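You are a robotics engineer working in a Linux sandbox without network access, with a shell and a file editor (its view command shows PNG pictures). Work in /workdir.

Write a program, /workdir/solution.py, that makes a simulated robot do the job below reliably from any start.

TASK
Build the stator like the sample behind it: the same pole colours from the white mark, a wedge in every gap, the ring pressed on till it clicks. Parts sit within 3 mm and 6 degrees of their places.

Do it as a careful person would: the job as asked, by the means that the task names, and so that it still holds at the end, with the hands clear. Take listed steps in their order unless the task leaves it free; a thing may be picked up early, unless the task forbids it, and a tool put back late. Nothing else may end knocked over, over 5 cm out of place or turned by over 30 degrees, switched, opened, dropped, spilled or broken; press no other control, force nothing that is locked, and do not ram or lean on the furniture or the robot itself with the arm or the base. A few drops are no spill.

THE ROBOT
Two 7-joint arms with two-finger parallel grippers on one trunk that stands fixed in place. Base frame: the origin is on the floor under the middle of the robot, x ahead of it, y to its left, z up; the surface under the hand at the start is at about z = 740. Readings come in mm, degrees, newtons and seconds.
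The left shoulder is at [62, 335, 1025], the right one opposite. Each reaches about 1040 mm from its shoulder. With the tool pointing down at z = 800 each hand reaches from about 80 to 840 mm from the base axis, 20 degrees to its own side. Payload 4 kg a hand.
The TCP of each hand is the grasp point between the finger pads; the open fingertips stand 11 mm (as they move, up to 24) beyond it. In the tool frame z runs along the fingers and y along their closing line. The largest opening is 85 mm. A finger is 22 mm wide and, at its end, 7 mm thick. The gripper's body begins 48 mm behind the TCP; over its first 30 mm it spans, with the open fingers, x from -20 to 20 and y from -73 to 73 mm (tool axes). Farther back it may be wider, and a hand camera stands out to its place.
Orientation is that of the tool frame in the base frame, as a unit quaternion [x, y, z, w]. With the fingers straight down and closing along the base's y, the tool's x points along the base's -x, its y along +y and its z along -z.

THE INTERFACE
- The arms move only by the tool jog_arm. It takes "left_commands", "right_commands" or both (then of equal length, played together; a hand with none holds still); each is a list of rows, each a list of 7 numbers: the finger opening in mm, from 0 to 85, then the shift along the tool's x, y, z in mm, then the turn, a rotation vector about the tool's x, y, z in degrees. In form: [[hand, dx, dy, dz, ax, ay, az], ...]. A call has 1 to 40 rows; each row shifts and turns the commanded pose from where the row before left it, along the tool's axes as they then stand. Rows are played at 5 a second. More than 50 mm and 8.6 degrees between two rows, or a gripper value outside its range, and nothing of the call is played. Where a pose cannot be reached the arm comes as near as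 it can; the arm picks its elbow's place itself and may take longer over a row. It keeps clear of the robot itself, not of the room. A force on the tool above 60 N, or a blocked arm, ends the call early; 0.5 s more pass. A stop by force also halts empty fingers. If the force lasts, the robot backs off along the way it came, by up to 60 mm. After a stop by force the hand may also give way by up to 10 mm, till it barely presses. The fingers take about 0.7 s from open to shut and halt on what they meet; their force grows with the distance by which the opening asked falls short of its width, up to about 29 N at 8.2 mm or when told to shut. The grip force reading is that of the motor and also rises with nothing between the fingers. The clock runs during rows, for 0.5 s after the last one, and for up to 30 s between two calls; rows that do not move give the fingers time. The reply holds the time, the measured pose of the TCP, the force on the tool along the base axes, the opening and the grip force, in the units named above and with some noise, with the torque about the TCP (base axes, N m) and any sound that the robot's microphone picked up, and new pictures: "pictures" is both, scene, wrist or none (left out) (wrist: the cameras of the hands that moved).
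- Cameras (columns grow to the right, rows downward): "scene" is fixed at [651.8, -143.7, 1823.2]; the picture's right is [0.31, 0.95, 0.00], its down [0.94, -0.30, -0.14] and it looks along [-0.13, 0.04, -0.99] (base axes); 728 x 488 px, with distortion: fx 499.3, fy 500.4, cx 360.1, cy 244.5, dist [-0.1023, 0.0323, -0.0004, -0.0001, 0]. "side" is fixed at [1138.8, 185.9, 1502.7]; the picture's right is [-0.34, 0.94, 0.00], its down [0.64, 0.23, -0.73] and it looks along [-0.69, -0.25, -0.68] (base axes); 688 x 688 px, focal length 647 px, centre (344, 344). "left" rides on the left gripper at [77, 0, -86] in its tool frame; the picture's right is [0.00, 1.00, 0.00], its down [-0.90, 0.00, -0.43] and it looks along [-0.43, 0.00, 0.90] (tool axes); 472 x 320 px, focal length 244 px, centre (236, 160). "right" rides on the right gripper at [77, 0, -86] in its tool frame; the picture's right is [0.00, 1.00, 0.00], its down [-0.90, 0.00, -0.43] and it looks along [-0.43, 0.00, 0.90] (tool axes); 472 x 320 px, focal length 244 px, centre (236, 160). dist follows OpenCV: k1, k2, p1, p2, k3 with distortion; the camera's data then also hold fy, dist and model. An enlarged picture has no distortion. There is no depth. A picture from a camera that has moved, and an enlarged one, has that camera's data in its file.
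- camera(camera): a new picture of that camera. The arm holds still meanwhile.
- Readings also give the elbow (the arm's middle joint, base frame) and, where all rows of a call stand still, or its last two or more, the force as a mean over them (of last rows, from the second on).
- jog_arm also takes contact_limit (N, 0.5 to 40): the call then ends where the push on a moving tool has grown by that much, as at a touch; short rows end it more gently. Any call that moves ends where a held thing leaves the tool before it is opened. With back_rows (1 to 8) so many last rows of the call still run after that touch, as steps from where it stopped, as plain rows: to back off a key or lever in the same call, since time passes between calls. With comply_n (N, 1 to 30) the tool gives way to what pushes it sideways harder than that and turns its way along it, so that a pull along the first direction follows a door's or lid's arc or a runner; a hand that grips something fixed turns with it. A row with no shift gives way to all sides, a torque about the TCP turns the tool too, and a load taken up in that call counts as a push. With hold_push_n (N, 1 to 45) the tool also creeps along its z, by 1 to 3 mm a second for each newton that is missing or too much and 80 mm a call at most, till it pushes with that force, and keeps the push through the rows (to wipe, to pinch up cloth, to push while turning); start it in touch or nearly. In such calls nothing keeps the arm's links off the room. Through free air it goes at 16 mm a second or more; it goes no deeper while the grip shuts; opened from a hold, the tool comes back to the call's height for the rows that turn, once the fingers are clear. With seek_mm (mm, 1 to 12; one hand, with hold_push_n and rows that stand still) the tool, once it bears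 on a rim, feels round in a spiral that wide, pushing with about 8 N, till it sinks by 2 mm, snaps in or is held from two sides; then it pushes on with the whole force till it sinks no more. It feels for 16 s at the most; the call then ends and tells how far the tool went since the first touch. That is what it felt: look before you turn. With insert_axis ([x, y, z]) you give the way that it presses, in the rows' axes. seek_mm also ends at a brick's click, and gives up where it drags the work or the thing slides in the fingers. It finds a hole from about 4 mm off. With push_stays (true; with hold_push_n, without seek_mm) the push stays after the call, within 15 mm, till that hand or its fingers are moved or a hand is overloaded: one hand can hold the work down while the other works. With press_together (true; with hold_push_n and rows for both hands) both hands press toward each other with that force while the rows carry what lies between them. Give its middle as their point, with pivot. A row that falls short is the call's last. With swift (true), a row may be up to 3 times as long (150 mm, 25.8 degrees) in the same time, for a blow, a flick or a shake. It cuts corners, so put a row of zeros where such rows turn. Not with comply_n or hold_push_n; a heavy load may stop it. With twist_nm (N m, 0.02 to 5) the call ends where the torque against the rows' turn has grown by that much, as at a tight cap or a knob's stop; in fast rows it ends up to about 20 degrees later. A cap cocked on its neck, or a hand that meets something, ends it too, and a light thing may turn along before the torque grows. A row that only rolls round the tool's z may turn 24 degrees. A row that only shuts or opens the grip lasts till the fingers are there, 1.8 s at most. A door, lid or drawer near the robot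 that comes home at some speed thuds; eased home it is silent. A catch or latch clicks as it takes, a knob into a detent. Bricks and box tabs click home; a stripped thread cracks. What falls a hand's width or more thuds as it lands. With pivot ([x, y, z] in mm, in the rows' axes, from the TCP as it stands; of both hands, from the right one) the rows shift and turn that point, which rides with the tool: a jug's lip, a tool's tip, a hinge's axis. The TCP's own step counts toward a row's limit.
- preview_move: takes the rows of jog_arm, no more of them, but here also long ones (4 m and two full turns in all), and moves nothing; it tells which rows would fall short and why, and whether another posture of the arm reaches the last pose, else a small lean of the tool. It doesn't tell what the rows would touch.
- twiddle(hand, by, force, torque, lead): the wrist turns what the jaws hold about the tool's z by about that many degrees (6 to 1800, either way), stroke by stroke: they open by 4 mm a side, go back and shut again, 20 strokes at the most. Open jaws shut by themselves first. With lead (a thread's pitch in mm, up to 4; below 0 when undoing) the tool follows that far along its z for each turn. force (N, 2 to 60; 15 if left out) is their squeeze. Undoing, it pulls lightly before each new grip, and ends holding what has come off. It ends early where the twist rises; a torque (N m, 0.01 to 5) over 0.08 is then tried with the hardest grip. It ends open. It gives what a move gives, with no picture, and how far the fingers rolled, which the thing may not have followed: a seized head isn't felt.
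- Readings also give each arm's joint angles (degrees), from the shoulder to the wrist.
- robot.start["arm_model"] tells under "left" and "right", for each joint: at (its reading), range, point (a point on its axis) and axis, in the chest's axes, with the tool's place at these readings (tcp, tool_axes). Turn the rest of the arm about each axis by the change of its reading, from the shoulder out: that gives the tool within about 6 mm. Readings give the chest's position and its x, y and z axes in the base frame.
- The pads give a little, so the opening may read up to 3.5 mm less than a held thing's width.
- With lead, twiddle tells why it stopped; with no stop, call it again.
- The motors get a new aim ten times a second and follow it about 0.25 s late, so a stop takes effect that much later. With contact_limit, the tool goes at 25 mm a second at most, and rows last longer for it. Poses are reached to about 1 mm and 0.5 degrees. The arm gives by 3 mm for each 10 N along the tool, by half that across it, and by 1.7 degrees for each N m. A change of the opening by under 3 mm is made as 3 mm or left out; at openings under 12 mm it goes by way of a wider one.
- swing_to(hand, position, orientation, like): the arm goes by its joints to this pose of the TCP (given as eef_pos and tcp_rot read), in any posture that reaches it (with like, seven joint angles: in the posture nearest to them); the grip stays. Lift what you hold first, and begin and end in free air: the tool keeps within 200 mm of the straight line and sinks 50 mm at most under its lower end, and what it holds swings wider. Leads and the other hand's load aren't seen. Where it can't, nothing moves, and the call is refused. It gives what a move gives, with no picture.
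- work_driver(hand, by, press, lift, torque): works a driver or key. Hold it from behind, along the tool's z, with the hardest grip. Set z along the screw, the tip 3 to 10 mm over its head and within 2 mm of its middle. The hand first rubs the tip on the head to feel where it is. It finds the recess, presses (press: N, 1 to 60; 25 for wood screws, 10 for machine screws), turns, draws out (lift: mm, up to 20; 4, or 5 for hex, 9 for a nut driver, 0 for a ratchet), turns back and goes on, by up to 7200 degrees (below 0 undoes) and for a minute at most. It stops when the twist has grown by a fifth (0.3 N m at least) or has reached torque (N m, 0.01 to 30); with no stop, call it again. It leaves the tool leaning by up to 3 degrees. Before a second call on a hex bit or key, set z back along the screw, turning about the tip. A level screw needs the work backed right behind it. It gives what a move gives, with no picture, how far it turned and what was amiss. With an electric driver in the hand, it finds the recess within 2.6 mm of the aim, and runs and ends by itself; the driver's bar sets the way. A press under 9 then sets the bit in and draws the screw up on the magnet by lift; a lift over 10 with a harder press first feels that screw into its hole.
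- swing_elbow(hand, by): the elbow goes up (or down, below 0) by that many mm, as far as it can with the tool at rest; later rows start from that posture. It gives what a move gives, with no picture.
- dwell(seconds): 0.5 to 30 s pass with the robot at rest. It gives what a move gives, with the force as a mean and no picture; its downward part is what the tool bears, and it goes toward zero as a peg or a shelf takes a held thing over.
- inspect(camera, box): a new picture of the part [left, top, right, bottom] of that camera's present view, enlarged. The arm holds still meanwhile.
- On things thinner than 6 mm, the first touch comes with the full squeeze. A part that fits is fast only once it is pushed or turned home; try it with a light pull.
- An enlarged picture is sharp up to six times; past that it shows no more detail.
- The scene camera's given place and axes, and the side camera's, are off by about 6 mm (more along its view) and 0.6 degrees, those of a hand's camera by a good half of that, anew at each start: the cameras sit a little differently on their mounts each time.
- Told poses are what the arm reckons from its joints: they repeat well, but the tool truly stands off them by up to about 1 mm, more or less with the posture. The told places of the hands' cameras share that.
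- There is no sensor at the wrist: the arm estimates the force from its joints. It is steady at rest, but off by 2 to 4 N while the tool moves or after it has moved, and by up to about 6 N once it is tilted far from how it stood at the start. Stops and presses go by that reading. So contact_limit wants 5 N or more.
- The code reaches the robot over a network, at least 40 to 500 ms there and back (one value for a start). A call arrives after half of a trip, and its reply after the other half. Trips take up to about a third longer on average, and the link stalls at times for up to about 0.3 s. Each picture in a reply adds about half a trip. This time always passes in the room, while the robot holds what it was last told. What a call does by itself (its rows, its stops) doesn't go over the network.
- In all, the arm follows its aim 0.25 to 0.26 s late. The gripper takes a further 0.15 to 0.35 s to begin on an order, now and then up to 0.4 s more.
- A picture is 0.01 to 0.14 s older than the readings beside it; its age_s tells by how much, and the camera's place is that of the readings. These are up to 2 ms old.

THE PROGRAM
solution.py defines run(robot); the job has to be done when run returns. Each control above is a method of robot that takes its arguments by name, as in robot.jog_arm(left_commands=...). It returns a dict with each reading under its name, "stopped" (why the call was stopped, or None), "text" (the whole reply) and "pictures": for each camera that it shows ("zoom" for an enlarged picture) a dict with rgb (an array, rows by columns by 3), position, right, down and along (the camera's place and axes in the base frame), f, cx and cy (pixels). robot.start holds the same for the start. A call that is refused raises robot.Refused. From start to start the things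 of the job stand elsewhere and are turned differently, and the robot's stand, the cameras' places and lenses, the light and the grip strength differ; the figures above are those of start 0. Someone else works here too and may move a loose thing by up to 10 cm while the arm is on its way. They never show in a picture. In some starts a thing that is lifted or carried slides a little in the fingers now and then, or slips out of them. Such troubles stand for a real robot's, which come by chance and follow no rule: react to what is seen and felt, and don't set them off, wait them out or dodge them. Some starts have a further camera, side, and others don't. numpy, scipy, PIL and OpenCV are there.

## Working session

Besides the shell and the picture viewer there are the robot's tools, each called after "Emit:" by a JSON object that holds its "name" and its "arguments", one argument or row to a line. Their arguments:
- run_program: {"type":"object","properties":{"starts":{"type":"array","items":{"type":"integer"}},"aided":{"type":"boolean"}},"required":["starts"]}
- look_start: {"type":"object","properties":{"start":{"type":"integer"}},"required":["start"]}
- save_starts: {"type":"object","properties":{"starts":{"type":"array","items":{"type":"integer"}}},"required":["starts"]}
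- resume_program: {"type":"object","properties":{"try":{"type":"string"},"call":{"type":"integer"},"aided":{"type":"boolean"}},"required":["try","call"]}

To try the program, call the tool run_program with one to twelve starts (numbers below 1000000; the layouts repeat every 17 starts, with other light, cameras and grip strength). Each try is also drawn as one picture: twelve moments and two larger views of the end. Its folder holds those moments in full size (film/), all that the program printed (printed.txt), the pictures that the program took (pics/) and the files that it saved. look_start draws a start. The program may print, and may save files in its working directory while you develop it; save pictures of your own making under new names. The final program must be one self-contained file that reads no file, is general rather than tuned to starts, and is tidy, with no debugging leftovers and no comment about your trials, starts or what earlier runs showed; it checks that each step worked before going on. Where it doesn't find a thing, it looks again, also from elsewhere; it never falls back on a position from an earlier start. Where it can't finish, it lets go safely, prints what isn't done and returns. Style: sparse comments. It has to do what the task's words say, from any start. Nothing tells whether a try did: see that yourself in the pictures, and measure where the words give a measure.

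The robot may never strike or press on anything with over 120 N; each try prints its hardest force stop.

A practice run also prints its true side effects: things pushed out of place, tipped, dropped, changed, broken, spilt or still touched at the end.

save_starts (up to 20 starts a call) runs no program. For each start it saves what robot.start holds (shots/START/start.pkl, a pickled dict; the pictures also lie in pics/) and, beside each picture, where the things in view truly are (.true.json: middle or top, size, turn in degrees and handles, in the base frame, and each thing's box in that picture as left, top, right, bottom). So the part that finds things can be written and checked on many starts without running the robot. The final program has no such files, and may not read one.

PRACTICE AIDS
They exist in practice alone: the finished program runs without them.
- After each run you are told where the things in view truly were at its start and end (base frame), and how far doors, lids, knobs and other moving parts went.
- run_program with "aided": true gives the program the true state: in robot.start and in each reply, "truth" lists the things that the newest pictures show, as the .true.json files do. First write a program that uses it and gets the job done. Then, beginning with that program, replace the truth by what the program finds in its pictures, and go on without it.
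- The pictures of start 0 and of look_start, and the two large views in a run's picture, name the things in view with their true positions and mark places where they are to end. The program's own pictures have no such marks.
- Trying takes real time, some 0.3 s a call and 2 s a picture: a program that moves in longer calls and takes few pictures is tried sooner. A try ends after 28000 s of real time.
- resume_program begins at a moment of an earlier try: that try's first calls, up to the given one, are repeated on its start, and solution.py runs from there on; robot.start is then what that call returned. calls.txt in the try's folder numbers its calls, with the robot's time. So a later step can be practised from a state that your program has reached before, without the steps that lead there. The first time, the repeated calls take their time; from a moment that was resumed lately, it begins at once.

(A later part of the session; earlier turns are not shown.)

```bash
cd /workdir; ls; cat build.sh final.sh; wc -l src/*.py; cat my/t31.py; cat my/lib.py
```

```text
__pycache__
build.sh
final.sh
my
pics
runs
shots
solution.py
src
src_v2
src_v3
src_v4
src_v5
start0
#!/bin/bash
cd /workdir; cat src/{a_geom,b_vision,b2_find,c_arm,dbg,d_plan,e_job}.py "$@" > solution.py; python -m py_compile solution.py
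#!/bin/bash
cd /workdir; cat src/{a_geom,b_vision,b2_find,c_arm,d_plan,e_job}.py | grep -v '#D$' > "${1:-solution.py}"; python -m py_compile "${1:-solution.py}"
   278 src/a_geom.py
   463 src/b2_find.py
   109 src/b_vision.py
   177 src/c_arm.py
    91 src/d_plan.py
    27 src/dbg.py
   636 src/e_job.py
    45 src/exp1.py
    52 src/exp2.py
    13 src/exp3.py
    30 src/exp4.py
    11 src/exp5.py
    15 src/exp6.py
    14 src/exp7.py
    22 src/x_drop.py
    14 src/x_resume.py
    20 src/x_ring.py
  2017 total
from lib import *
def old_grey(rgb,grey=None):
    image = cv2.GaussianBlur(rgb.astype(np.float32) / 255, (0, 0), 0.7)
    grey = np.ones(3, np.float32) if grey is None else grey
    for most in (0.22, 0.12):
        hsv = cv2.cvtColor(image / grey, cv2.COLOR_RGB2HSV)
        plain = image[(hsv[..., 1] < most) & (hsv[..., 2] > 0.25) & (hsv[..., 2] < 0.92)]
        if len(plain) > 0.08 * hsv[..., 0].size:
            grey = np.median(plain / plain.mean(1, keepdims=True), 0)
    return grey
def table_grey(view):
    points=np.array([(x,y,TABLE_Z) for x in range(420,900,8) for y in range(-480,480,8)])
    uv=view.project(points); px=sample(view.rgb.astype(np.float32),uv[view.inside(uv)])
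    px=px[px.max(1)>=np.percentile(px.max(1),40)]
    px=px[px.max(1)<250]
    return np.median(px/px.mean(1,keepdims=True),0),len(px)
if __name__=='__main__':
  rows=[]; seen=set()
  for d in sorted(glob.glob('../runs/0[23]*'))+sorted(glob.glob('../shots/*')):
    key=d.split('start')[-1].split('/')[-1]
    if key in seen: continue
    for cam in ('left','right','scene'):
        f=glob.glob(d+f'/pics/*{cam}.png')
        if not f: continue
        seen.add(key)
        v=View(load(sorted(f)[0][:-4])); g,n=table_grey(v); o=old_grey(v.rgb)
        rows.append((1-g.min()/g.max(),abs(g-o).max(),d[3:],cam,g.round(2),o.round(2),n))
  print(len(rows),np.percentile([r[0] for r in rows],[50,90,97,100]).round(2),min(r[6] for r in rows))
  for r in sorted(rows,key=first,reverse=True)[:10]: print(round(r[0],2),*r[2:])
  print()
  for r in sorted(rows,key=lambda r:r[1],reverse=True)[:8]: print(round(r[0],2),*r[2:])
  print([old_grey(loadpk(f)[0].rgb).round(2).tolist() for f in sorted(glob.glob('../runs/031_start1031/d0[45]*.pkl'))])
import sys, json, pickle, time, glob, os
sys.path.insert(0,'/workdir')
import solution
from solution import *
solution.print=print=out
def load(f):
    d=json.load(open(f+'.json')); d['rgb']=cv2.imread(f+'.png')[:,:,::-1].copy(); return d
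def loadpk(f,width=None):
    rgb,ff,c,told,T,scr,items,*tr=pickle.load(open(f,"rb"))
    v=View(dict(rgb=rgb,f=ff,cx=c[0],cy=c[1],position=told[:3,3],right=told[:3,0],down=told[:3,1],along=told[:3,2]))
    v.T=T; v.hand=scr[0]; v.truth=tr[0] if tr else None
    if width is not None: v.screens=[(hand_shape(width),scr[0])]
    return v,items
os.chdir('/workdir/my')
```

```bash
cd /workdir; cat src/a_geom.py src/b_vision.py
```

```text
"""Builds a six-pole stator after the sample: poles, wedges, locking ring. Units: mm, degrees, N."""
import functools
import itertools

import cv2
import numpy as np
from scipy.ndimage import gaussian_filter1d
from scipy.spatial import ConvexHull
from scipy.spatial.transform import Rotation

TABLE_Z = 740.0
SAFE_Z = TABLE_Z + 84     # above all loose parts and the seated poles
RIM = 67.0            # top of the housing over the table
POLE_H, POLE_W, POLE_T = 66.0, 36.6, 24.8
CORE_LOW, CORE_TOP = 13.0, 53.0
WEDGE_H, WEDGE_L = 52.0, 26.4
RING_OUT, RING_IN, RING_H, SKIRT = 80.2, 62.8, 12.5, 7.0
TAB_R, TAB_T, TAB_W, TAB_TOP = 71.5, 14.0, 22.0, 30.5
BORE, HOUSING_R = 60.0, 76.2
POLE_R, WEDGE_R = 47.0, 53.6      # seats, from the housing's axis
PLATE_W, PLATE_H = 98.0, 12.0     # half width and height of the housing's base
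RING_SEAT = 5.8                   # foot of the seated ring under the housing's top
UP = np.array([0.0, 0.0, 1.0])


class Trouble(Exception):
    """A step did not work out."""


# ---------------------------------------------------------------- frames

def frame(p=(0, 0, 0), turn=(0, 0, 0)):
    T = np.eye(4)
    T[:3, :3] = Rotation.from_rotvec(turn, degrees=True).as_matrix()
    T[:3, 3] = p
    return T


def spin(yaw, p=(0, 0, 0)):
    return frame(p, (0, 0, yaw))


def lying(roll, yaw):
    """A part's z level along the yaw, with its side at the bearing `roll` down."""
    return spin(yaw) @ frame(turn=(0, 90, 0)) @ spin(-roll)


def inv(T):
    return np.linalg.inv(T)


def carry(T, points):
    return np.asarray(points, float) @ T[:3, :3].T + T[:3, 3]


def shifted(T, by):
    return frame(by) @ T


def raised(T, dz):
    return frame((0, 0, dz)) @ T


def at_height(T, z):
    return raised(T, z - T[2, 3])


def turn_of(T):
    return Rotation.from_matrix(T[:3, :3]).as_rotvec(degrees=True)


def yaw_of(T):
    return np.degrees(np.arctan2(T[1, 0], T[0, 0]))


def tilt_of(T):
    return np.degrees(np.arccos(min(1.0, abs(T[2, 2]))))


def upright(T):
    return bool(tilt_of(T) < 6)


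def wrap(angle, period=360):
    return (angle + period / 2) % period - period / 2


def unit(v):
    return v / (np.linalg.norm(v, axis=-1, keepdims=True) + 1e-12)


def heading(angle):
    a = np.radians(angle)
    return np.stack([np.cos(a), np.sin(a), 0 * a], -1)


def bearing(v):
    return np.degrees(np.arctan2(v[1], v[0]))


def apart(a, b):
    return np.hypot(a[0] - b[0], a[1] - b[1])


def gap(A, B):
    """Distance and angle between two frames."""
    return np.linalg.norm(A[:3, 3] - B[:3, 3]), np.linalg.norm(turn_of(inv(A) @ B))


# ---------------------------------------------------------------- shapes

def prism(outline, low, high, axis=2):
    return np.vstack([np.insert(np.array(outline, float), axis, h, axis=1) for h in (low, high)])


def block(x, y, z):
    return prism([(x[0], y[0]), (x[1], y[0]), (x[1], y[1]), (x[0], y[1])], *z)


def rounded(inset, radius, angles=(0, 45, 90)):
    w, h = POLE_W / 2 - inset - radius, POLE_H / 2 - inset - radius
    return np.array([heading(90.0 * k + a)[:2] * radius + (sx * w, sy * h + POLE_H / 2)
                     for k, (sx, sy) in enumerate([(1, 1), (-1, 1), (-1, -1), (1, -1)]) for a in angles])


def grown(outline, by):
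    edge = unit(np.roll(outline, -1, 0) - outline)
    n = edge[:, ::-1] * (1, -1)
    m = np.roll(n, 1, 0)
    return outline + by * (n + m) / (1 + (n * m).sum(1))[:, None]


def loop(points):
    return list(zip(points, np.roll(points, -1, 0)))


def prism_edges(solid, shortest=0.0):
    low, high = np.split(solid, 2)
    return [e for e in loop(low) + loop(high) + list(zip(low, high)) if np.linalg.norm(e[1] - e[0]) > shortest]


def circle(radius, z, step=5.0):
    return heading(np.arange(0, 360, step)) * radius + (0, 0, z)


class Shape:
    """Convex solids (each coloured or not) and points along the edges that show in a picture.

    Contours are (point, tangent, normal) on round faces, which show only where the view grazes them."""

    def __init__(self, solids, edges=(), contours=(), coloured=None, spacing=2.5):
        self.solids = solids
        self.coloured = coloured or [True] * len(solids)
        self.planes = [np.unique(ConvexHull(s).equations.round(6), axis=0) for s in solids]
        self.corners = np.vstack(solids)
        self.middle = self.corners.mean(0)
        self.radius = np.linalg.norm(self.corners - self.middle, axis=1).max()
        self.turnover = frame((0, 0, self.corners[:, 2].max()), (180, 0, 0))
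        marks = list(contours)
        for a, b in edges:
            n = max(1, int(np.linalg.norm(b - a) / spacing))
            marks += [(a + (0.08 + 0.84 * (i + 0.5) / n) * (b - a), unit(b - a), np.zeros(3)) for i in range(n)]
        self.points, self.tangents, self.normals = np.reshape(marks, (-1, 3, 3)).transpose(1, 0, 2)

    def facing(self, T, eye):
        """Which of its edge points show from the eye."""
        rays = unit(self.points - carry(inv(T), eye))
        seen = (abs((rays * self.tangents).sum(1)) < 0.965) & (abs((rays * self.normals).sum(1)) < 0.13)
        seen[seen] = ~self.hides(T, eye, carry(T, self.points[seen]))
        return seen

    def hides(self, T, eye, points, margin=-0.15):
        back = inv(T)
        points, eye = carry(back, points), carry(back, eye)
        hidden = np.zeros(len(points), bool)
        for planes in self.planes:
            start = points @ planes[:, :3].T + planes[:, 3] - margin
            slope = (eye - points) @ planes[:, :3].T + 1e-9
            t = -start / slope
            hidden |= np.where(slope < 0, t, 0).max(1) < np.where(slope > 0, t, 1).min(1)
        return hidden

    def distance(self, T, points):
        """About how near the points come to it; below 0 inside."""
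        points = carry(inv(T), points)
        points = points[np.linalg.norm(points - self.middle, axis=1) < self.radius + 10]
        return min((points @ p[:, :3].T + p[:, 3]).max(1).min() for p in self.planes) if len(points) else np.inf

    def centre(self, T):
        return carry(T, self.middle)

    def foot(self, T):
        return carry(T, self.corners)[:, 2].min()

    def placed(self, T, place, floor):
        """T, shifted so that it rests on the floor with its middle over the place."""
        return shifted(T, (*(np.asarray(place)[:2] - self.centre(T)[:2]), floor - self.foot(T)))

    def end_up(self, T):
        return T if T[2, 2] > 0 else T @ self.turnover


def pole_shape():
    t = POLE_T / 2
    flanges = [prism(rounded(0.25, 2.9), s * (t - 3), s * t, 0) for s in (1, -1)]
    band = prism(rounded(0.8, 8), -3.1, 3.1, 0)
    coil = prism(rounded(1.8, 6), 3 - t, t - 3, 0)
    tail = prism([(t, -4.25), (t + 7.35, -8), (t + 7.35, 8), (t, 4.25)], CORE_LOW, CORE_TOP)
    shoes = [prism([(-t, 0), (-t, s * 13.1), (-t - 7.4, s * 13.1), (-t - 4.6, s * 5), (-t - 4.3, 0)], CORE_LOW, CORE_TOP)
             for s in (1, -1)]
    edges = [e for s in flanges + [band] for e in prism_edges(s, 12)] + prism_edges(tail)
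    edges += [e for s in shoes for e in prism_edges(s) if min(abs(e[0][1]), abs(e[1][1])) > 13]
    angles = np.arange(7.5, 90, 15)
    contours = [((x, *p), (1, 0, 0), (0, *n))
                for inset, radius, across in [(0.25, 2.9, (1 - t, 2 - t, t - 2, t - 1)), (0.8, 8, (-1.5, 0, 1.5))] for x in across
                for p, n in zip(rounded(inset, radius, angles), rounded(-1, 1, angles) - rounded(0, 0, angles))]
    return Shape(flanges + [coil, tail] + shoes, edges, contours, [True] * 3 + [False] * 3)


def wedge_shape():
    h = WEDGE_L / 2
    outline = np.array([(-h, -1.64), (7.24, -13.36), (h, -3.3), (h, 3.3), (7.24, 13.36), (-h, 1.64)])
    body, ends = prism(outline, 1.4, WEDGE_H - 1.4), prism(grown(outline, -1.25), 0, WEDGE_H)
    return Shape([np.vstack([body, ends])], prism_edges(body) + loop(ends[:6]) + loop(ends[6:]), spacing=1.5)


def ring_shape(sides=(1, -1)):
    arcs = [np.vstack([heading(np.array([a, a + 15.0])) * r + (0, 0, z)
                       for r, z in [(RING_IN + 0.5, SKIRT), (RING_IN + 0.5, RING_H), (RING_OUT - 1, RING_H),
                                    (RING_OUT, RING_H - 1), (RING_OUT, 0), (HOUSING_R, 0)]])
            for a in range(0, 360, 15)]
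    tabs = [block((s * TAB_R - 6.8, s * TAB_R + 6.8), (-10.6, 10.6), (RING_H, TAB_TOP - 0.7)) for s in sides]
    rims = [(RING_OUT, 0), (RING_OUT, RING_H - 1.1), (RING_IN, RING_H - 0.6), (RING_IN, SKIRT)]
    edges = [e for r, z in rims for e in loop(circle(r, z, 3))]
    return Shape(arcs + tabs, edges + [e for t in tabs for e in prism_edges(t)[4:]])


def housing_shape():
    """Origin in the middle of its top, x towards a slot."""
    corner = BORE * np.tan(np.pi / 6)
    side = np.array([(BORE, -corner, 0), (BORE, -5.05, 0), (67.25, -8.25, 0), (67.25, 8.25, 0), (BORE, 5.05, 0)])
    bore = np.vstack([carry(spin(60 * k), side) for k in range(6)])[:, :2]
    wall, top = prism(bore, -40, -1.5), prism(grown(bore, 1.35), 0, 0)[:30]
    edges = loop(top) + loop(wall[30:]) + [e for i, e in enumerate(loop(wall[:30])) if i % 5 in (0, 4)]
    edges += [(wall[i], wall[i + 30]) for i in range(30) if i % 5 in (1, 4)]
    edges += loop(circle(HOUSING_R - 1.4, 0, 3)) + loop(circle(HOUSING_R, -1.4, 3))
    solids = []
    for k in range(6):
        for s in (1, -1):
            plan = np.array([(BORE, 5.05), (67.25, 8.25), (67.25, 0), (76, 0), (73.5, 19.7), (65.8, 38), (BORE, corner)])
            for part in (plan[[0, 1, 4, 5, 6]], plan[[1, 2, 3, 4]]):
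                solids.append(carry(spin(60 * k), prism(part * (1, s), -40, -1.5)))
    return Shape(solids, edges)


def base_shape():
    """The housing's plate, bolts and collar, in its frame."""
    low, top = -RIM, PLATE_H - RIM
    bolts = [block((x - 7, x + 7), (y - 7, y + 7), (top, top + 7)) for x in (-88.5, 88.5) for y in (-88.5, 88.5)]
    collar = [prism([heading(a + d)[:2] * r for d in (0, 30.0) for r in (66, 86)], top, top + 20) for a in range(0, 360, 30)]
    return Shape([block((-PLATE_W, PLATE_W), (-PLATE_W, PLATE_W), (low, top))] + bolts + collar)


def hand_shape(opening):
    """Fingers and knuckles in the tool frame."""
    w, tip = opening / 2, fingertip(opening)
    return Shape([block((-x, x), (s * y0, s * y1), z) for s in (1, -1) for x, y0, y1, z in
                  [(11, w, w + 7.5, (tip - 38, tip)), (14, w + 2, w + 22, (-40, tip - 24)), (20, w, 73, (-48, tip - 48)),
                   (20, 0, 73, (-80, -46))]])


def fingertip(opening):
    """How far the fingertips stand beyond the TCP."""
    return np.interp(opening, [0, 25, 45, 65, 85], [24, 23.3, 21.3, 17.4, 11])


POLE, WEDGE, RING, HOUSING, BASE = pole_shape(), wedge_shape(), ring_shape(), housing_shape(), base_shape()
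CORE, HOOP = Shape(POLE.solids[3:]), ring_shape(sides=())


# ---------------------------------------------------------------- pictures

class View:
    def __init__(self, picture, mount=np.eye(4)):
        self.rgb = picture['rgb']
        self.f, self.centre = picture['f'], np.array([picture['cx'], picture['cy']])
        u, _, v = np.linalg.svd(np.array([picture['right'], picture['down'], picture['along']]).T)
        self.told = frame(picture['position'])
        self.told[:3, :3] = u @ v
        self.T = self.told @ mount
        self.tone = np.sqrt(self.rgb.astype(np.float32))
        self.screens = []     # (shape, pose) of what may stand in the way

    @property
    def eye(self):
        return self.T[:3, 3]

    def project(self, points):
        d = (np.asarray(points, float) - self.eye) @ self.T[:3, :3]
        return self.f * d[..., :2] / np.maximum(d[..., 2:], 1) + self.centre

    def scale(self, points):
        return self.f / np.maximum((np.asarray(points, float) - self.eye) @ self.T[:3, 2], 1)

    def ray(self, uv):
        d = (np.asarray(uv, float) - self.centre) / self.f
        return np.concatenate([d, np.ones_like(d[..., :1])], -1) @ self.T[:3, :3].T

    def ground(self, uv, z):
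        d = self.ray(uv)
        return self.eye + d * ((z - self.eye[2]) / d[..., 2:])

    def inside(self, uv, margin=3):
        return ((uv > margin) & (uv < np.array(self.rgb.shape[1::-1]) - margin)).all(-1)

    def shows(self, points, screens=()):
        seen = self.inside(self.project(points))
        for shape, T in list(screens) + self.screens:
            seen[seen] = ~shape.hides(T, self.eye, points[seen], 0.5)
        return seen

    def edges(self, points, tangents, spread):
        """For each point, the plane through the eye and the nearest picture edge, and that edge's strength."""
        uv, scale = self.project(points), self.scale(points)
        along = unit(self.project(points + tangents) - uv)
        across = along[:, ::-1] * (1, -1)
        sigma = np.maximum(spread * scale, 0.8)
        reach = int(2.5 * sigma.max() + 3)
        k = np.arange(-reach, reach + 0.1, 0.5)
        strip = uv[:, None] + across[:, None] * k[:, None]
        profile = sum(sample(self.tone, strip + along[:, None] * s, cv2.INTER_CUBIC) for s in (-1.5, 0, 1.5)) / 3
        g = 2 * np.linalg.norm(gaussian_filter1d(profile, 1.2, axis=1, order=1), axis=2)
        peak = (g >= np.roll(g, 1, 1)) & (g > np.roll(g, -1, 1))
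        peak[:, :2] = peak[:, -2:] = False
        merit = peak * np.minimum(g, 0.5) * np.exp(-0.5 * (k / sigma[:, None]) ** 2)
        rows, i = np.arange(len(uv)), merit.argmax(1).clip(1, len(k) - 2)
        a, b, c = g[rows, i - 1], g[rows, i], g[rows, i + 1]
        hit = uv + across * (k[i] + (0.25 * (a - c) / (a - 2 * b + c - 1e-9)).clip(-0.5, 0.5))[:, None]
        return unit(np.cross(self.ray(hit), self.ray(hit + along))), np.minimum(b * peak[rows, i] / 0.4, 1)


def sample(image, uv, how=cv2.INTER_LINEAR):
    uv = (uv - 0.5).astype(np.float32)
    flat = uv if uv.ndim == 3 else uv[:, None]
    out = cv2.remap(image, flat[..., 0], flat[..., 1], how, borderMode=cv2.BORDER_REPLICATE)
    return out if uv.ndim == 3 else out[:, 0]


def nudge(x):
    return frame(x[:3], x[3:])


def fit(shape, T, views, loose, spreads, loose_mount=None, screens=(), axes=None):
    """Moves T, in its own or the given axes and as far as `loose` allows, till the shape's edges lie on those in the views.

    With loose_mount the camera's mounting is solved too. Returns the pose, the share of edges met and the mount."""
    start, axes = T, T if axes is None else axes
    inner = inv(axes) @ T
    prior = np.r_[loose, [1e-6] * 6 if loose_mount is None else loose_mount].astype(float) ** -2
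    x = np.zeros(12)
    base = [inv(v.told) @ v.T for v in views]
    for spread in spreads:
        found = []
        for v in views:
            points, tangents = carry(T, shape.points), shape.tangents @ T[:3, :3].T
            seen = shape.facing(T, v.eye)
            seen[seen] = v.shows(points[seen], screens)
            if seen.sum() < 12:
                return start, 0.0, base[0]
            normals, strength = v.edges(points[seen], tangents[seen], spread)
            found.append((carry(inner, shape.points[seen]), normals @ v.T[:3, :3], strength))
        for _ in range(3):
            rows, errors, strengths = [], [], []
            for v, (local, normals, strength) in zip(views, found):
                to_eye = inv(v.T) @ T @ inv(inner)
                seen, own = carry(to_eye, local), normals @ to_eye[:3, :3]
                errors.append((normals * seen).sum(1))
                rows.append(np.hstack([own, np.radians(np.cross(local, own)), -normals, -np.radians(np.cross(seen, normals))]))
                strengths.append(strength)
            J, r, s = np.vstack(rows), np.concatenate(errors), np.concatenate(strengths)
            w = s / (1 + (2 * r / spread) ** 2) / (1.5 * spread + 0.5) ** 2
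            x -= np.linalg.solve(J.T @ (J * w[:, None]) + np.diag(prior), J.T @ (w * r) + prior * x)
            T = axes @ nudge(x[:6]) @ inner
            for v, mount in zip(views, base):
                v.T = v.told @ mount @ nudge(x[6:])
    tolerance = max(0.45, spreads[-1], 0.9 / views[0].scale(T[:3, 3]))
    return T, float(np.mean(s * (abs(r) < tolerance))), base[0] @ nudge(x[6:])
```

```bash
cd /workdir; cat src/b2_find.py
```

```text
# ---------------------------------------------------------------- finding things

COLOURS = ('red', 'yellow', 'blue')
# hue, its range, and the least saturation
TINTS = {'red': (0, 14, 0.42), 'yellow': (50, 14, 0.55), 'blue': (226, 22, 0.4), 'copper': (18, 15, 0.38),
         'wedge': (84, 34, 0.135), 'far wedge': (87, 27, 0.135), 'plate': (150, 24, 0.2), 'far blue': (250, 36, 0.24)}
MOVES = np.diag([1, 1, 1, 2.5, 2.5, 2.5])
LEVEL_MOVES = MOVES[[0, 1, 5]]


def shape_of(kind):
    return {'wedge': WEDGE, 'ring': RING}.get(kind, POLE)


def height_of(kind):
    return shape_of(kind).corners[:, 2].max()


def rests(kind):
    """Bearings of the sides on which a part can lie, the handiest first."""
    return (119.8, 30.6, 0) if kind == 'wedge' else (90, 180, 0, 36)


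def balanced_hsv(rgb):
    image = cv2.GaussianBlur(rgb.astype(np.float32) / 255, (0, 0), 0.7)
    grey = np.ones(3, np.float32)
    for most in (0.22, 0.12):
        hsv = cv2.cvtColor(image / grey, cv2.COLOR_RGB2HSV)
        plain = image[(hsv[..., 1] < most) & (hsv[..., 2] > 0.25) & (hsv[..., 2] < 0.92)]
        if len(plain) > 0.08 * hsv[..., 0].size:
            grey = np.median(plain / plain.mean(1, keepdims=True), 0)
    return cv2.cvtColor(image / grey, cv2.COLOR_RGB2HSV)


def tint(hsv, name, ease=1.0):
    hue, span, least = TINTS[name]
    return (((span - abs(wrap(hsv[..., 0] - hue))) / 6 + 0.5).clip(0, 1)
            * ((hsv[..., 1] / (least * ease) - 1) / 0.4 + 0.5).clip(0, 1) * (hsv[..., 2] > 0.05)).astype(np.float32)


def disc(radius):
    n = int(np.ceil(radius))
    return (np.hypot(*np.mgrid[-n:n + 1, -n:n + 1]) <= radius).astype(np.uint8)


def band_mean(image, inner, outer):
    n = int(np.ceil(outer))
    r = np.hypot(*np.mgrid[-n:n + 1, -n:n + 1])
    kernel = ((r >= inner) & (r <= outer)).astype(np.float32)
    return cv2.filter2D(image.astype(np.float32), -1, kernel / kernel.sum())


def colour_mask(view, kind, scale):
    hsv = balanced_hsv(view.rgb)
    bright = hsv[..., 2] / np.median(hsv[..., 2])
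    if kind == 'wedge':
        ease = np.interp(bright, [0.4, 1, 1.3], [2.1, 0.9, 0.6]) * np.interp(view.rgb[..., 1], [230, 250], [1, 0.6])
        red, green, blue = cv2.GaussianBlur(view.rgb.astype(np.float32), (0, 0), 0.7).transpose(2, 0, 1)
        clipped = (green > 246) & (green > red - 1.5) & (abs(green - blue - 45) < 26) & (bright > 1.04)
        return np.maximum(tint(hsv, kind, ease) * ((hsv[..., 0] > 70) | (hsv[..., 1] < 0.56)), clipped)
    mask = tint(hsv, kind, np.interp(hsv[..., 2], [0.85, 1], [1, 0.5]))
    beside = cv2.dilate(mask, disc(5 * scale))
    return cv2.morphologyEx(np.maximum(mask, tint(hsv, 'copper') * beside), cv2.MORPH_CLOSE, disc(1.2 * scale))


class Stencil:
    """Where a view shows a part's colour, at about a pixel a millimetre, to lay outlines on."""

    def __init__(self, view, kind, near, alike=()):
        self.view, self.shape = view, shape_of(kind)
        scale = float(view.scale(near))
        self.k = min(1.0, 1.2 / scale)
        self.mask = cv2.resize(colour_mask(view, kind, scale), None, fx=self.k, fy=self.k, interpolation=cv2.INTER_AREA)
        self.halo = disc(5 * scale * self.k)
        dim = cv2.resize(np.float32(view.rgb[..., 1:].min(2) < 232), self.mask.shape[::-1], interpolation=cv2.INTER_AREA)
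        self.open = np.maximum(dim, self.mask > 0.5)      # what is neither hidden nor blown out
        for solid in (carry(T, s) for shape, T in view.screens for s in shape.solids):
            if np.linalg.norm(solid.mean(0) - view.eye) < np.linalg.norm(near - view.eye):
                self.fill(self.open, solid, 0)
        for solid in (carry(T, s) for T in alike for s in self.shape.solids):
            self.fill(self.open, solid, 0)
        self.mask *= self.open

    def fill(self, image, points, value):
        uv = (self.view.project(points) * self.k - 0.5).clip(-2000, 2000)
        cv2.fillConvexPoly(image, cv2.convexHull((uv * 16).astype(np.int32)), value, shift=4)

    def outline(self, T):
        image = np.zeros_like(self.mask)
        side = (self.view.eye - T[:3, 3]) @ T[:3, 0]
        for solid, coloured in zip(self.shape.solids, self.shape.coloured):
            if coloured or side * np.sign(solid[0, 0]) > POLE_T / 2:
                self.fill(image, carry(T, solid), float(coloured))
        return image

    def overlap(self, T):
        body = self.outline(T)
        around = cv2.dilate(body, self.halo) - body
        counted = max((body * self.open).sum(), 0.4 * body.sum())
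        return (body * self.mask).sum() / (counted + (around * self.mask).sum() + 20)

    def slide(self, T, radius):
        """The best overlap to be had by shifting T over the table, and that pose."""
        body = self.outline(T)
        around = cv2.dilate(body, self.halo) - body
        x, y, w, h = cv2.boundingRect((around + body).astype(np.uint8))
        if w == 0:
            return 0.0, T
        middle = self.shape.centre(T)
        n = int(radius * self.view.scale(middle) * self.k) + 1
        inner, outer, counted = (cv2.matchTemplate(np.pad(image, n)[y:y + h + 2 * n, x:x + w + 2 * n], t[y:y + h, x:x + w], cv2.TM_CCORR)
                                 for image, t in ((self.mask, body), (self.mask, around), (self.open, body)))
        merit = inner / (np.maximum(counted, 0.7 * body.sum()) + outer + 20)
        row, col = np.unravel_index(merit.argmax(), merit.shape)
        there = self.view.ground(self.view.project(middle) + (np.array([col, row]) - n) / self.k, middle[2])
        return float(merit.max()), shifted(T, there - middle)


def first(pair):
    return pair[0]


def overlap(stencils, T):
    return sum(s.overlap(T) for s in stencils) / len(stencils)


def climb(stencils, T, axes, moves, sizes):
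    """Improves the overlap by trying the moves, given in the frame `axes`, at shrinking sizes."""
    best = overlap(stencils, T)
    for size in sizes:
        steps = [axes @ nudge(s * size * np.array(m, float)) @ inv(axes) for m in moves for s in (1, -1)]
        for _ in range(6):
            before = best
            for step in steps:
                if (merit := overlap(stencils, step @ T)) > best:
                    best, T = merit, step @ T
            if best == before:
                break
    return T


def attitudes(kind):
    """The ways in which a loose pole or wedge may stand or lie."""
    return [spin(yaw) for yaw in range(0, 360, 12)] + [lying(roll, yaw) for roll in rests(kind) for yaw in range(0, 360, 15)]


def unlike(shape, A, B):
    """Distance and angle between two poses, but for turns that leave the outline much the same."""
    turns = [np.eye(4), shape.turnover] + [spin(180), shape.turnover @ spin(180)] * (shape is POLE)
    return np.linalg.norm(shape.centre(A) - shape.centre(B)), min(gap(A @ turn, B)[1] for turn in turns)


def fit_resting(shape, T, views, spreads):
    """A fit that leaves the part resting as it does."""
    return fit(shape, T, views, [2, 2, 0.8, 0.1, 0.1, 3.5], spreads, axes=frame(shape.centre(T)))[:2]


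def find_part(views, kind, near, radius, floor, alike=()):
    """The pose of a loose pole or wedge near a place, its merit, and its lead over any other attitude.

    From one view the part is taken to rest on the floor; from several it may be anywhere."""
    shape = shape_of(kind)
    stencils = [Stencil(v, kind, near, alike) for v in views]
    trials = [stencils[-1].slide(shape.placed(T, near, floor), radius) for T in attitudes(kind)]
    if max(trials, key=first)[0] < 0.35:
        return None, 0.0, 0.0
    trials = [stencils[-1].slide(T, 8) for _, T in sorted(trials, key=first, reverse=True)[:60]]
    if len(views) > 1:
        lifts = np.arange(-8, 90, 8.0)
        trials = [max(((overlap(stencils, Q), Q) for Q in along_ray(views[-1], shape, T, lifts)), key=first) for _, T in trials]
    picked, results = [], []
    for _, T in sorted(trials, key=first, reverse=True):
        if len(picked) < 7 and all(far > 20 or angle > 35 for far, angle in (unlike(shape, T, other) for other in picked)):
            picked.append(T)
    for T in picked:
        if len(views) == 1:
            T = climb(stencils, T, frame(shape.centre(T)), LEVEL_MOVES, (1.5, 0.7))
            T, share = fit_resting(shape, T, views, [1.5, 1, 0.6, 0.4])
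        else:
            T = climb(stencils, T, frame(shape.centre(T)), MOVES, (4, 2, 1))
            T, share, _ = fit(shape, T, views, [2, 2, 2, 4, 4, 4], [2, 1.4, 1, 0.6, 0.4], axes=frame(shape.centre(T)))
        sunk = max(0, floor - 3 - shape.foot(T))
        results.append(((2 * overlap(stencils, T) + share) / 3 - sunk / 50, shape.end_up(T)))
    print('    found', [(round(float(m), 2), round(tilt_of(T))) for m, T in results])  #D
    merit, T = max(results, key=first)
    rivals = [m for m, other in results if unlike(shape, T, other)[1] > 25 and unlike(shape, T, other)[0] < 25]
    if upright(T) and abs(shape.foot(T) - floor) < 4:
        T = fit_resting(shape, shape.placed(spin(yaw_of(T)), shape.centre(T), floor), views, [1, 0.6, 0.4])[0]
    elif -3 < shape.foot(T) - floor < 0:
        T = shape.placed(T, shape.centre(T), floor)
    return T, merit, merit - max(rivals, default=0)


def find_again(view, kind, P):
    """The pose of a part that was seen at P, the share of its edges met, and its overlap."""
    shape, spreads = shape_of(kind), [2, 1.2, 0.8, 0.5, 0.4]
    if kind == 'ring':
        return *fit_resting(shape, P, [view], spreads), 1.0
    stencil = Stencil(view, kind, shape.centre(P))
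    fits = [fit_resting(shape, T, [view], spreads) for T in (P, climb([stencil], P, frame(shape.centre(P)), LEVEL_MOVES, (1.5, 0.7)))]
    return max(((T, share, stencil.overlap(T)) for T, share in fits), key=lambda result: result[1] + result[2])


def along_ray(view, shape, T, lifts):
    middle = shape.centre(T)
    return [shifted(T, view.ground(view.project(middle), middle[2] + lift) - middle) for lift in lifts]


def tail_evidence(view, P):
    """Near 1 if a pole's narrow tail and wide shoe show as they should at P, near -1 if swapped, 0 if the view cannot tell."""
    facing = unit(carry(inv(P), view.eye) - POLE.middle)[0]
    T = P if facing > 0 else P @ spin(180)
    points = carry(T, [(POLE_T / 2 + 0.3, y, z) for y in np.arange(-16.5, 17) for z in np.arange(2.0, 65, 2)])
    (by_tail, tail), (by_shoe, shoe) = ([CORE.hides(Q, view.eye, points, m) for m in (0.8, -0.8)] for Q in (T, T @ spin(180)))
    regions = np.array([~by_tail & ~by_shoe, tail & shoe, ~by_tail & shoe]) & view.shows(points)
    if abs(facing) < 0.35 or regions.sum(1).min() < 30:
        return 0.0
    tone = sample(view.tone, view.project(points))
    flange, steel, strip = (np.median(tone[r] / (tone[r].mean(1, keepdims=True) + 0.1), 0) for r in regions)
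    bare = (strip - steel) @ (flange - steel) / (np.sum((flange - steel) ** 2) + 1e-3)
    return float(np.sign(facing) * np.clip(2 * bare - 1, -1, 1))


def find_held(view, kind, P, hand, alike=()):
    """The pose of a part that the hand took at P and that may have slid since, and its merit."""
    shape, pads = shape_of(kind), hand @ frame((0, 0, 15))
    stencil = None if kind == 'ring' else Stencil(view, kind, carry(hand, (0, 0, 60)), alike)
    moves = [(1, 0, 0, 0, 0, 0), (0, 0, 1, 0, 0, 0), (0, 0, 0, 0, 1, 0), (1, 0, 0, 0, -1, 0), (1, 0, -1, 0, 0, 0), (0, 0.4, 0, 0, 0, 0)]
    edges = shape.facing(P, view.eye).sum()

    def refined(T, wide):
        if wide:
            T = climb([stencil], T, pads, moves, (2, 1)) if stencil else T
            T = fit(shape, T, [view], [4] * 6, [2, 1.2] if stencil else [6, 4, 3])[0]
        T, share, _ = fit(shape, T, [view], [2] * 6, [2, 1.2, 0.8, 0.5, 0.35])
        share *= min(1, shape.facing(T, view.eye).sum() / edges + 0.1)
        return ((share + stencil.overlap(T)) / 2 if stencil else share) - 0.004 * sum(gap(P, T)), T

    results = [refined(P, False)]
    for slides in ([(0, 0, 0)], [(0, 0, -10), (0, 0, 10), (-5, 0, 0), (5, 0, 0), (0, 6, 0), (0, 0, -20), (0, 0, 20)]):
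        if max(results, key=first)[0] < (0.8 if stencil else 0.6):
            results += [refined(pads @ frame((x, 0, z), (0, turn, 0)) @ inv(pads) @ P, True) for x, z, turn in slides]
    merit, T = max(results, key=first)
    if kind == 'ring' and merit < 0.85:
        results += [tilted_ring(view, T, hand, turn) for turn in np.arange(-7.5, 8, 2.5)]
    print('    held', [(round(float(m), 2), *np.round(gap(P, T), 1).tolist()) for m, T in results])  #D
    return max(results, key=first)[::-1]


def tilted_ring(view, T, hand, turn):
    """Merit and pose of the held ring if it is tilted about the fingers' closing line, which hardly shows from above."""
    axes = shifted(hand, HOOP.centre(T) - hand[:3, 3])
    T = fit(RING, axes @ frame(turn=(0, turn, 0)) @ inv(axes) @ T, [view], [4, 4, 4, 2, 0.1, 2], [5, 3, 2, 1.2], axes=axes)[0]
    T, share, _ = fit(RING, T, [view], [2, 2, 2, 1, 0.5, 1], [1.2, 0.8, 0.5, 0.35], axes=axes)
    return share - 0.022 * abs(turn), T


def top_shows(view, kind, P, screens):
    """Whether the part's colour is seen where its top should be."""
    points = shape_of(kind).points
    points = carry(P, points[points[:, 2] > height_of(kind) - 1] * (0.6, 0.6, 1))
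    points = points[view.shows(points, screens)]
    value = view.rgb.max(2)
    mask = colour_mask(view, kind, float(view.scale(P[:3, 3]))) * (value > 0.35 * np.median(value))
    return len(points) > 5 and sample(mask, view.project(points)).mean() > 0.15


def seek(shape, view, poses, radius, step=2.0):
    """The poses, each shifted over the table till most of the shape's edges meet edges in the view; the best first."""
    tone = cv2.GaussianBlur(view.tone, (0, 0), max(0.8, 0.6 * step * float(view.scale(poses[0][:3, 3]))))
    gx, gy = (cv2.Sobel(tone, -1, *d) / 8 for d in ((1, 0), (0, 1)))
    tensor = np.dstack([(gx * gx).sum(2), (gx * gy).sum(2), (gy * gy).sum(2)])
    full = np.percentile(np.sqrt(tensor[..., 0] + tensor[..., 2]), 92)
    line = np.arange(-radius, radius + 0.1, step)
    shifts = np.array([(x, y, 0) for x in line for y in line if np.hypot(x, y) <= radius])
    results = []
    for T in poses:
        points = carry(T, shape.points[::2])
        seen = ~shape.hides(T, view.eye, points)
        points = points[seen]
        u, v = unit(view.project(points + shape.tangents[::2][seen] @ T[:3, :3].T) - view.project(points)).T
        uv = view.project(points + shifts[:, None])
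        xx, xy, yy = np.moveaxis(sample(tensor, uv), 2, 0)
        across = np.sqrt(abs(v * v * xx - 2 * u * v * xy + u * u * yy))
        along = np.sqrt(abs(u * u * xx + 2 * u * v * xy + v * v * yy))
        merit = (((across - 1.5 * along) / full).clip(0, 1) * view.inside(uv)).mean(1)
        results.append((merit.max(), shifted(T, shifts[merit.argmax()])))
    return [T for _, T in sorted(results, key=first, reverse=True)]


def housing_in(view, guess):
    """The housing's pose as one view has it; the search widens in turn, place and height till it fits."""
    for turn, radius, dz in [(6, 36, 0)] + [(30, 56, dz) for dz in (0, -8, 8, -16, 16, -24, 24)]:
        T = seek(HOUSING, view, [raised(guess, dz) @ spin(a) for a in range(-turn, turn + 1, 3)], radius, radius / 18)[0]
        T, share, _ = fit(HOUSING, T, [view], [3, 3, 4, 0.1, 0.1, 3], [3, 2, 1.2, 0.8, 0.5])
        print('   view', dz, show(T), round(share, 2))  #D
        if share > 0.58:
            return T
    return None


def find_housing(views, guess):
    """The housing's pose, the share of its edges met, and the camera's mounting that makes the views agree."""
    rows, places = [np.diag([0.02, 0.02, 0.5, 0.15, 0.15, 0.15])], [np.r_[guess[:3, 3] * (0.02, 0.02, 0.5), 0, 0, 0]]
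    good = []
    for view in views:
        T = housing_in(view, good[-1][1] if good else guess)
        if T is not None:
            good.append((view, T))
            rows.append(np.hstack([np.eye(3), -view.T[:3, :3]]))
            places.append(T[:3, 3])
    if len(good) < 3:
        return guess, 0.0, np.eye(4)
    x = np.linalg.lstsq(np.vstack(rows), np.concatenate(places), rcond=None)[0]
    for view, _ in good:
        view.T = view.T @ frame(x[3:])
    T = spin(yaw_of(good[0][1]) + np.median([wrap(yaw_of(inv(good[0][1]) @ T), 60) for _, T in good]), x[:3])
    return fit(HOUSING, T, [v for v, _ in good], [3, 3, 1, 0.1, 0.1, 1], [2, 1.2, 0.8, 0.5, 0.4], [3, 3, 3, 0.4, 0.4, 0.4])


def find_level_ring(view, near, radius, z):
    T = seek(HOOP, view, [frame((near[0], near[1], z))], radius)[0]
    return fit(HOOP, T, [view], [3, 3, 1, 0.1, 0.1, 0.1], [3, 2, 1.2, 0.8])[:2]


def find_ring(views, places, radius, floor):
    """The pose of the ring near one of the places, flat or leaning, on the table or on the housing, and its merit."""
    def rated(T, share):
        return share * min(1, 0.15 + np.mean([view.shows(carry(T, HOOP.points)).mean() for view in views])), T

    leans = [np.eye(4)] + [frame(turn=heading(float(a)) * tilt) for tilt in (8, 16, 24, 32, 40) for a in range(0, 360, 30)]
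    trials = []
    for near in places:
        poses = [RING.placed(T, near, floor) for T in leans] + [RING.placed(T, near, floor + RIM) for T in leans[:25]]
        trials += seek(HOOP, views[-1], poses, radius, 4 if radius < 50 else 5)[:max(5, 14 // len(places))]
    results = [rated(*fit(HOOP, T, views, [4, 4, 5, 5, 5, 0.1], [5, 3.5, 2, 1.2, 0.8])[:2]) for T in trials]
    merit, T = max(results, key=first)
    flat = rated(*turn_ring(views, find_level_ring(views[-1], T[:3, 3], 12, floor)[0]))
    leaning = rated(*turn_ring(views, T))
    print('    rings', [(round(float(m), 2), round(tilt_of(T))) for m, T in results + [leaning, flat]])  #D
    return (flat if flat[0] > leaning[0] - 0.08 else leaning)[::-1]


def turn_ring(views, T):
    """Turns the ring's pose till its tabs are where the views show them."""
    def cover(view, solids, pose):
        image = np.zeros(view.rgb.shape[:2], np.uint8)
        for solid in solids:
            cv2.fillConvexPoly(image, cv2.convexHull((view.project(carry(pose, solid)) * 16 - 8).astype(np.int32)), 1, shift=4)
        return image > 0

    yaws, merit = np.arange(0, 180, 1.5), 0
    for view in views:
        value = view.tone.mean(2)
        black, light = (np.median(sample(value, view.project(carry(T, circle(r, h))))) for r, h in ((TAB_R, RING_H), (45, 0)))
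        dark = ((black + 0.4 * (light - black) - value) / (0.25 * abs(light - black) + 1e-3)).clip(-1, 1)
        dark[cover(view, RING.solids[:-2], T)] = 0
        for shape, pose in view.screens:
            dark[cover(view, shape.solids, pose) & ((dark > 0) | (shape is not BASE))] = 0
        merit += np.array([dark[cover(view, RING.solids[-2:], T @ spin(a))].sum() for a in yaws])
    tilt = 0.1 if tilt_of(T) < 1 else 2
    peaks = [i for i in np.argsort(-merit) if merit[i] >= max(merit[i - 1], merit[(i + 1) % len(yaws)])]
    fits = [fit(RING, T @ spin(yaws[i]), views, [1, 1, 1, tilt, tilt, 2], [1.2, 0.8, 0.5])[:2] for i in peaks[:3]]
    return max(fits, key=lambda result: result[1])


def find_mark(view, centre, rim, angles):
    """Which of the bearings has the white mark on the wall under the rim; None if none shows it."""
    value, results = view.tone.mean(2), [(0.0, None)]
    heights = rim - np.arange(14.0, 28.0, 2)
    for angle in angles:
        spot = heading(angle) * HOUSING_R + (centre[0], centre[1], rim - 20)
        if unit(view.eye - spot) @ heading(angle) > 0.2 and view.shows(spot[None])[0]:
            wall = heading(angle + np.array([-7.5, -6, -2, 0, 2, 6, 7.5]))[:, None] * (HOUSING_R + 0.5)
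            level = np.median(sample(value, view.project(wall + heights[:, None] * UP + (centre[0], centre[1], 0))), 1)
            results.append((level[2:5].min() / max(level[:2].mean(), level[5:].mean()) - 1, angle))
    contrast, angle = max(results, key=first)
    return angle if contrast > 0.15 else None


def pole_colours(view, centre, rim, angles):
    """How much of each colour shows on the pole tops at the bearings."""
    hsv = balanced_hsv(view.rgb)
    top = np.array([(POLE_R + x, y, POLE_H - CORE_TOP - 0.5) for x in (-11, -1.5, 0, 1.5, 11) for y in range(-12, 13, 3)])
    uv = view.project([carry(spin(a, (centre[0], centre[1], rim)), top) for a in angles])
    return np.stack([sample(tint(hsv, c, np.interp(hsv[..., 2], [0.85, 1], [1, 0.6])), uv).mean(1) for c in COLOURS], 1)


class Overview:
    """The work area as the scene camera shows it, redrawn from straight above."""
    CELL = 2.5
    X, Y = np.meshgrid(np.arange(250, 1150, CELL), np.arange(-750, 700, CELL), indexing='ij')

    def __init__(self, picture):
        lens = np.array([[picture['f'], 0, picture['cx'] - 0.5], [0, picture.get('fy', picture['f']), picture['cy'] - 0.5], [0, 0, 1]])
        ideal = lens.copy()
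        ideal[1, 1] = picture['f']
        self.view = View(dict(picture, rgb=cv2.undistort(picture['rgb'], lens, picture.get('dist', np.zeros(5)), None, ideal)))
        self.hsv = balanced_hsv(self.view.rgb)
        self.grey = (self.hsv[..., 1] < 0.13) & (self.hsv[..., 2] > 0.15)

    def colour(self, kind):
        return tint(self.hsv, 'far ' + kind if kind in ('blue', 'wedge') else kind)

    def plan(self, image, z):
        uv = self.view.project(np.dstack([self.X, self.Y, np.full_like(self.X, z)]))
        return sample(image.astype(np.float32), uv), self.view.inside(uv)

    def band(self, image, z, inner, outer):
        """The mean of the image between two distances from each place at height z."""
        values, seen = self.plan(image, z)
        total, share = (band_mean(m, inner / self.CELL, outer / self.CELL) for m in (values * seen, seen))
        return total / np.maximum(share, 0.3)

    def off(self, place):
        return np.hypot(self.X - place[0], self.Y - place[1])

    def peak(self, merit, least):
        merit = merit * (np.hypot(self.X, abs(self.Y) - 330) < 1050)
        i = np.unravel_index(merit.argmax(), merit.shape)
        return np.array([self.X[i], self.Y[i]]) if merit[i] > least else None

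    def housing(self):
        green = tint(self.hsv, 'plate')
        z = TABLE_Z + 20
        place = self.peak(np.minimum(self.band(green, z, 0, 50), 1.5 * self.band(green, z, 85, 110)) - 2 * self.band(green, z, 140, 170), 0.2)
        if place is None:
            return None
        return seek(HOUSING, self.view, [spin(a, (*place, TABLE_Z + RIM)) for a in range(-30, 30, 6)], 24)[0]

    def sample_stator(self, housing):
        z = TABLE_Z + RIM + 10
        masks = [self.colour(c) for c in COLOURS]
        merit = np.sort([self.band(m, z, 34, 60) for m in masks], 0)[:2].sum(0) - 0.3 * self.band(sum(masks), z, 0, 25)
        return self.peak(merit * (self.off(housing) > 150), 0.2)

    def ring(self, others):
        value, z = np.sqrt(self.hsv[..., 2]), TABLE_Z + RING_H
        merit = 1 - self.band(value, z, 66, 77) / (np.minimum(self.band(value, z, 30, 54), self.band(value, z, 90, 104)) + 1e-3)
        merit *= (self.band(self.grey, z, 90, 130) > 0.3) & self.plan(value, z)[1]
        for place in others:
            merit *= self.off(place) > 130
        return self.peak(merit, 0.15)

    def parts(self, kind, housing, sample_place, thorough):
        """Places of compact spots of the part's colour, the clearest first."""
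        if kind == 'ring':
            return [place for place in [self.ring([housing, sample_place])] if place is not None]
        mask, z = self.colour(kind), TABLE_Z + 35
        fine = self.band(mask, z, 0, 6)
        steps = (heading(np.arange(0, 180, 15.0))[:, :2] * 36 / self.CELL).round().astype(int)
        streak = np.max([np.minimum(np.roll(fine, s, (0, 1)), np.roll(fine, -s, (0, 1))) for s in steps], 0)
        merit = self.band(mask, z, 0, 14) - self.band(mask, z, 32, 44) - 0.7 * streak
        merit *= (self.band(self.grey, z, 28, 70) / 0.55).clip(0, 1) ** 2
        sign = self.X > sample_place[0] - 30      # the sample's sign has the colours of parts
        merit *= (self.off(housing) > 85) & (self.off(sample_place) > np.where(sign, 200 - 85 * thorough, 105))
        places = []
        while len(places) < 9 and (place := self.peak(merit, 0.22)) is not None:
            places.append(place)
            merit *= self.off(place) > 36
        return places
```

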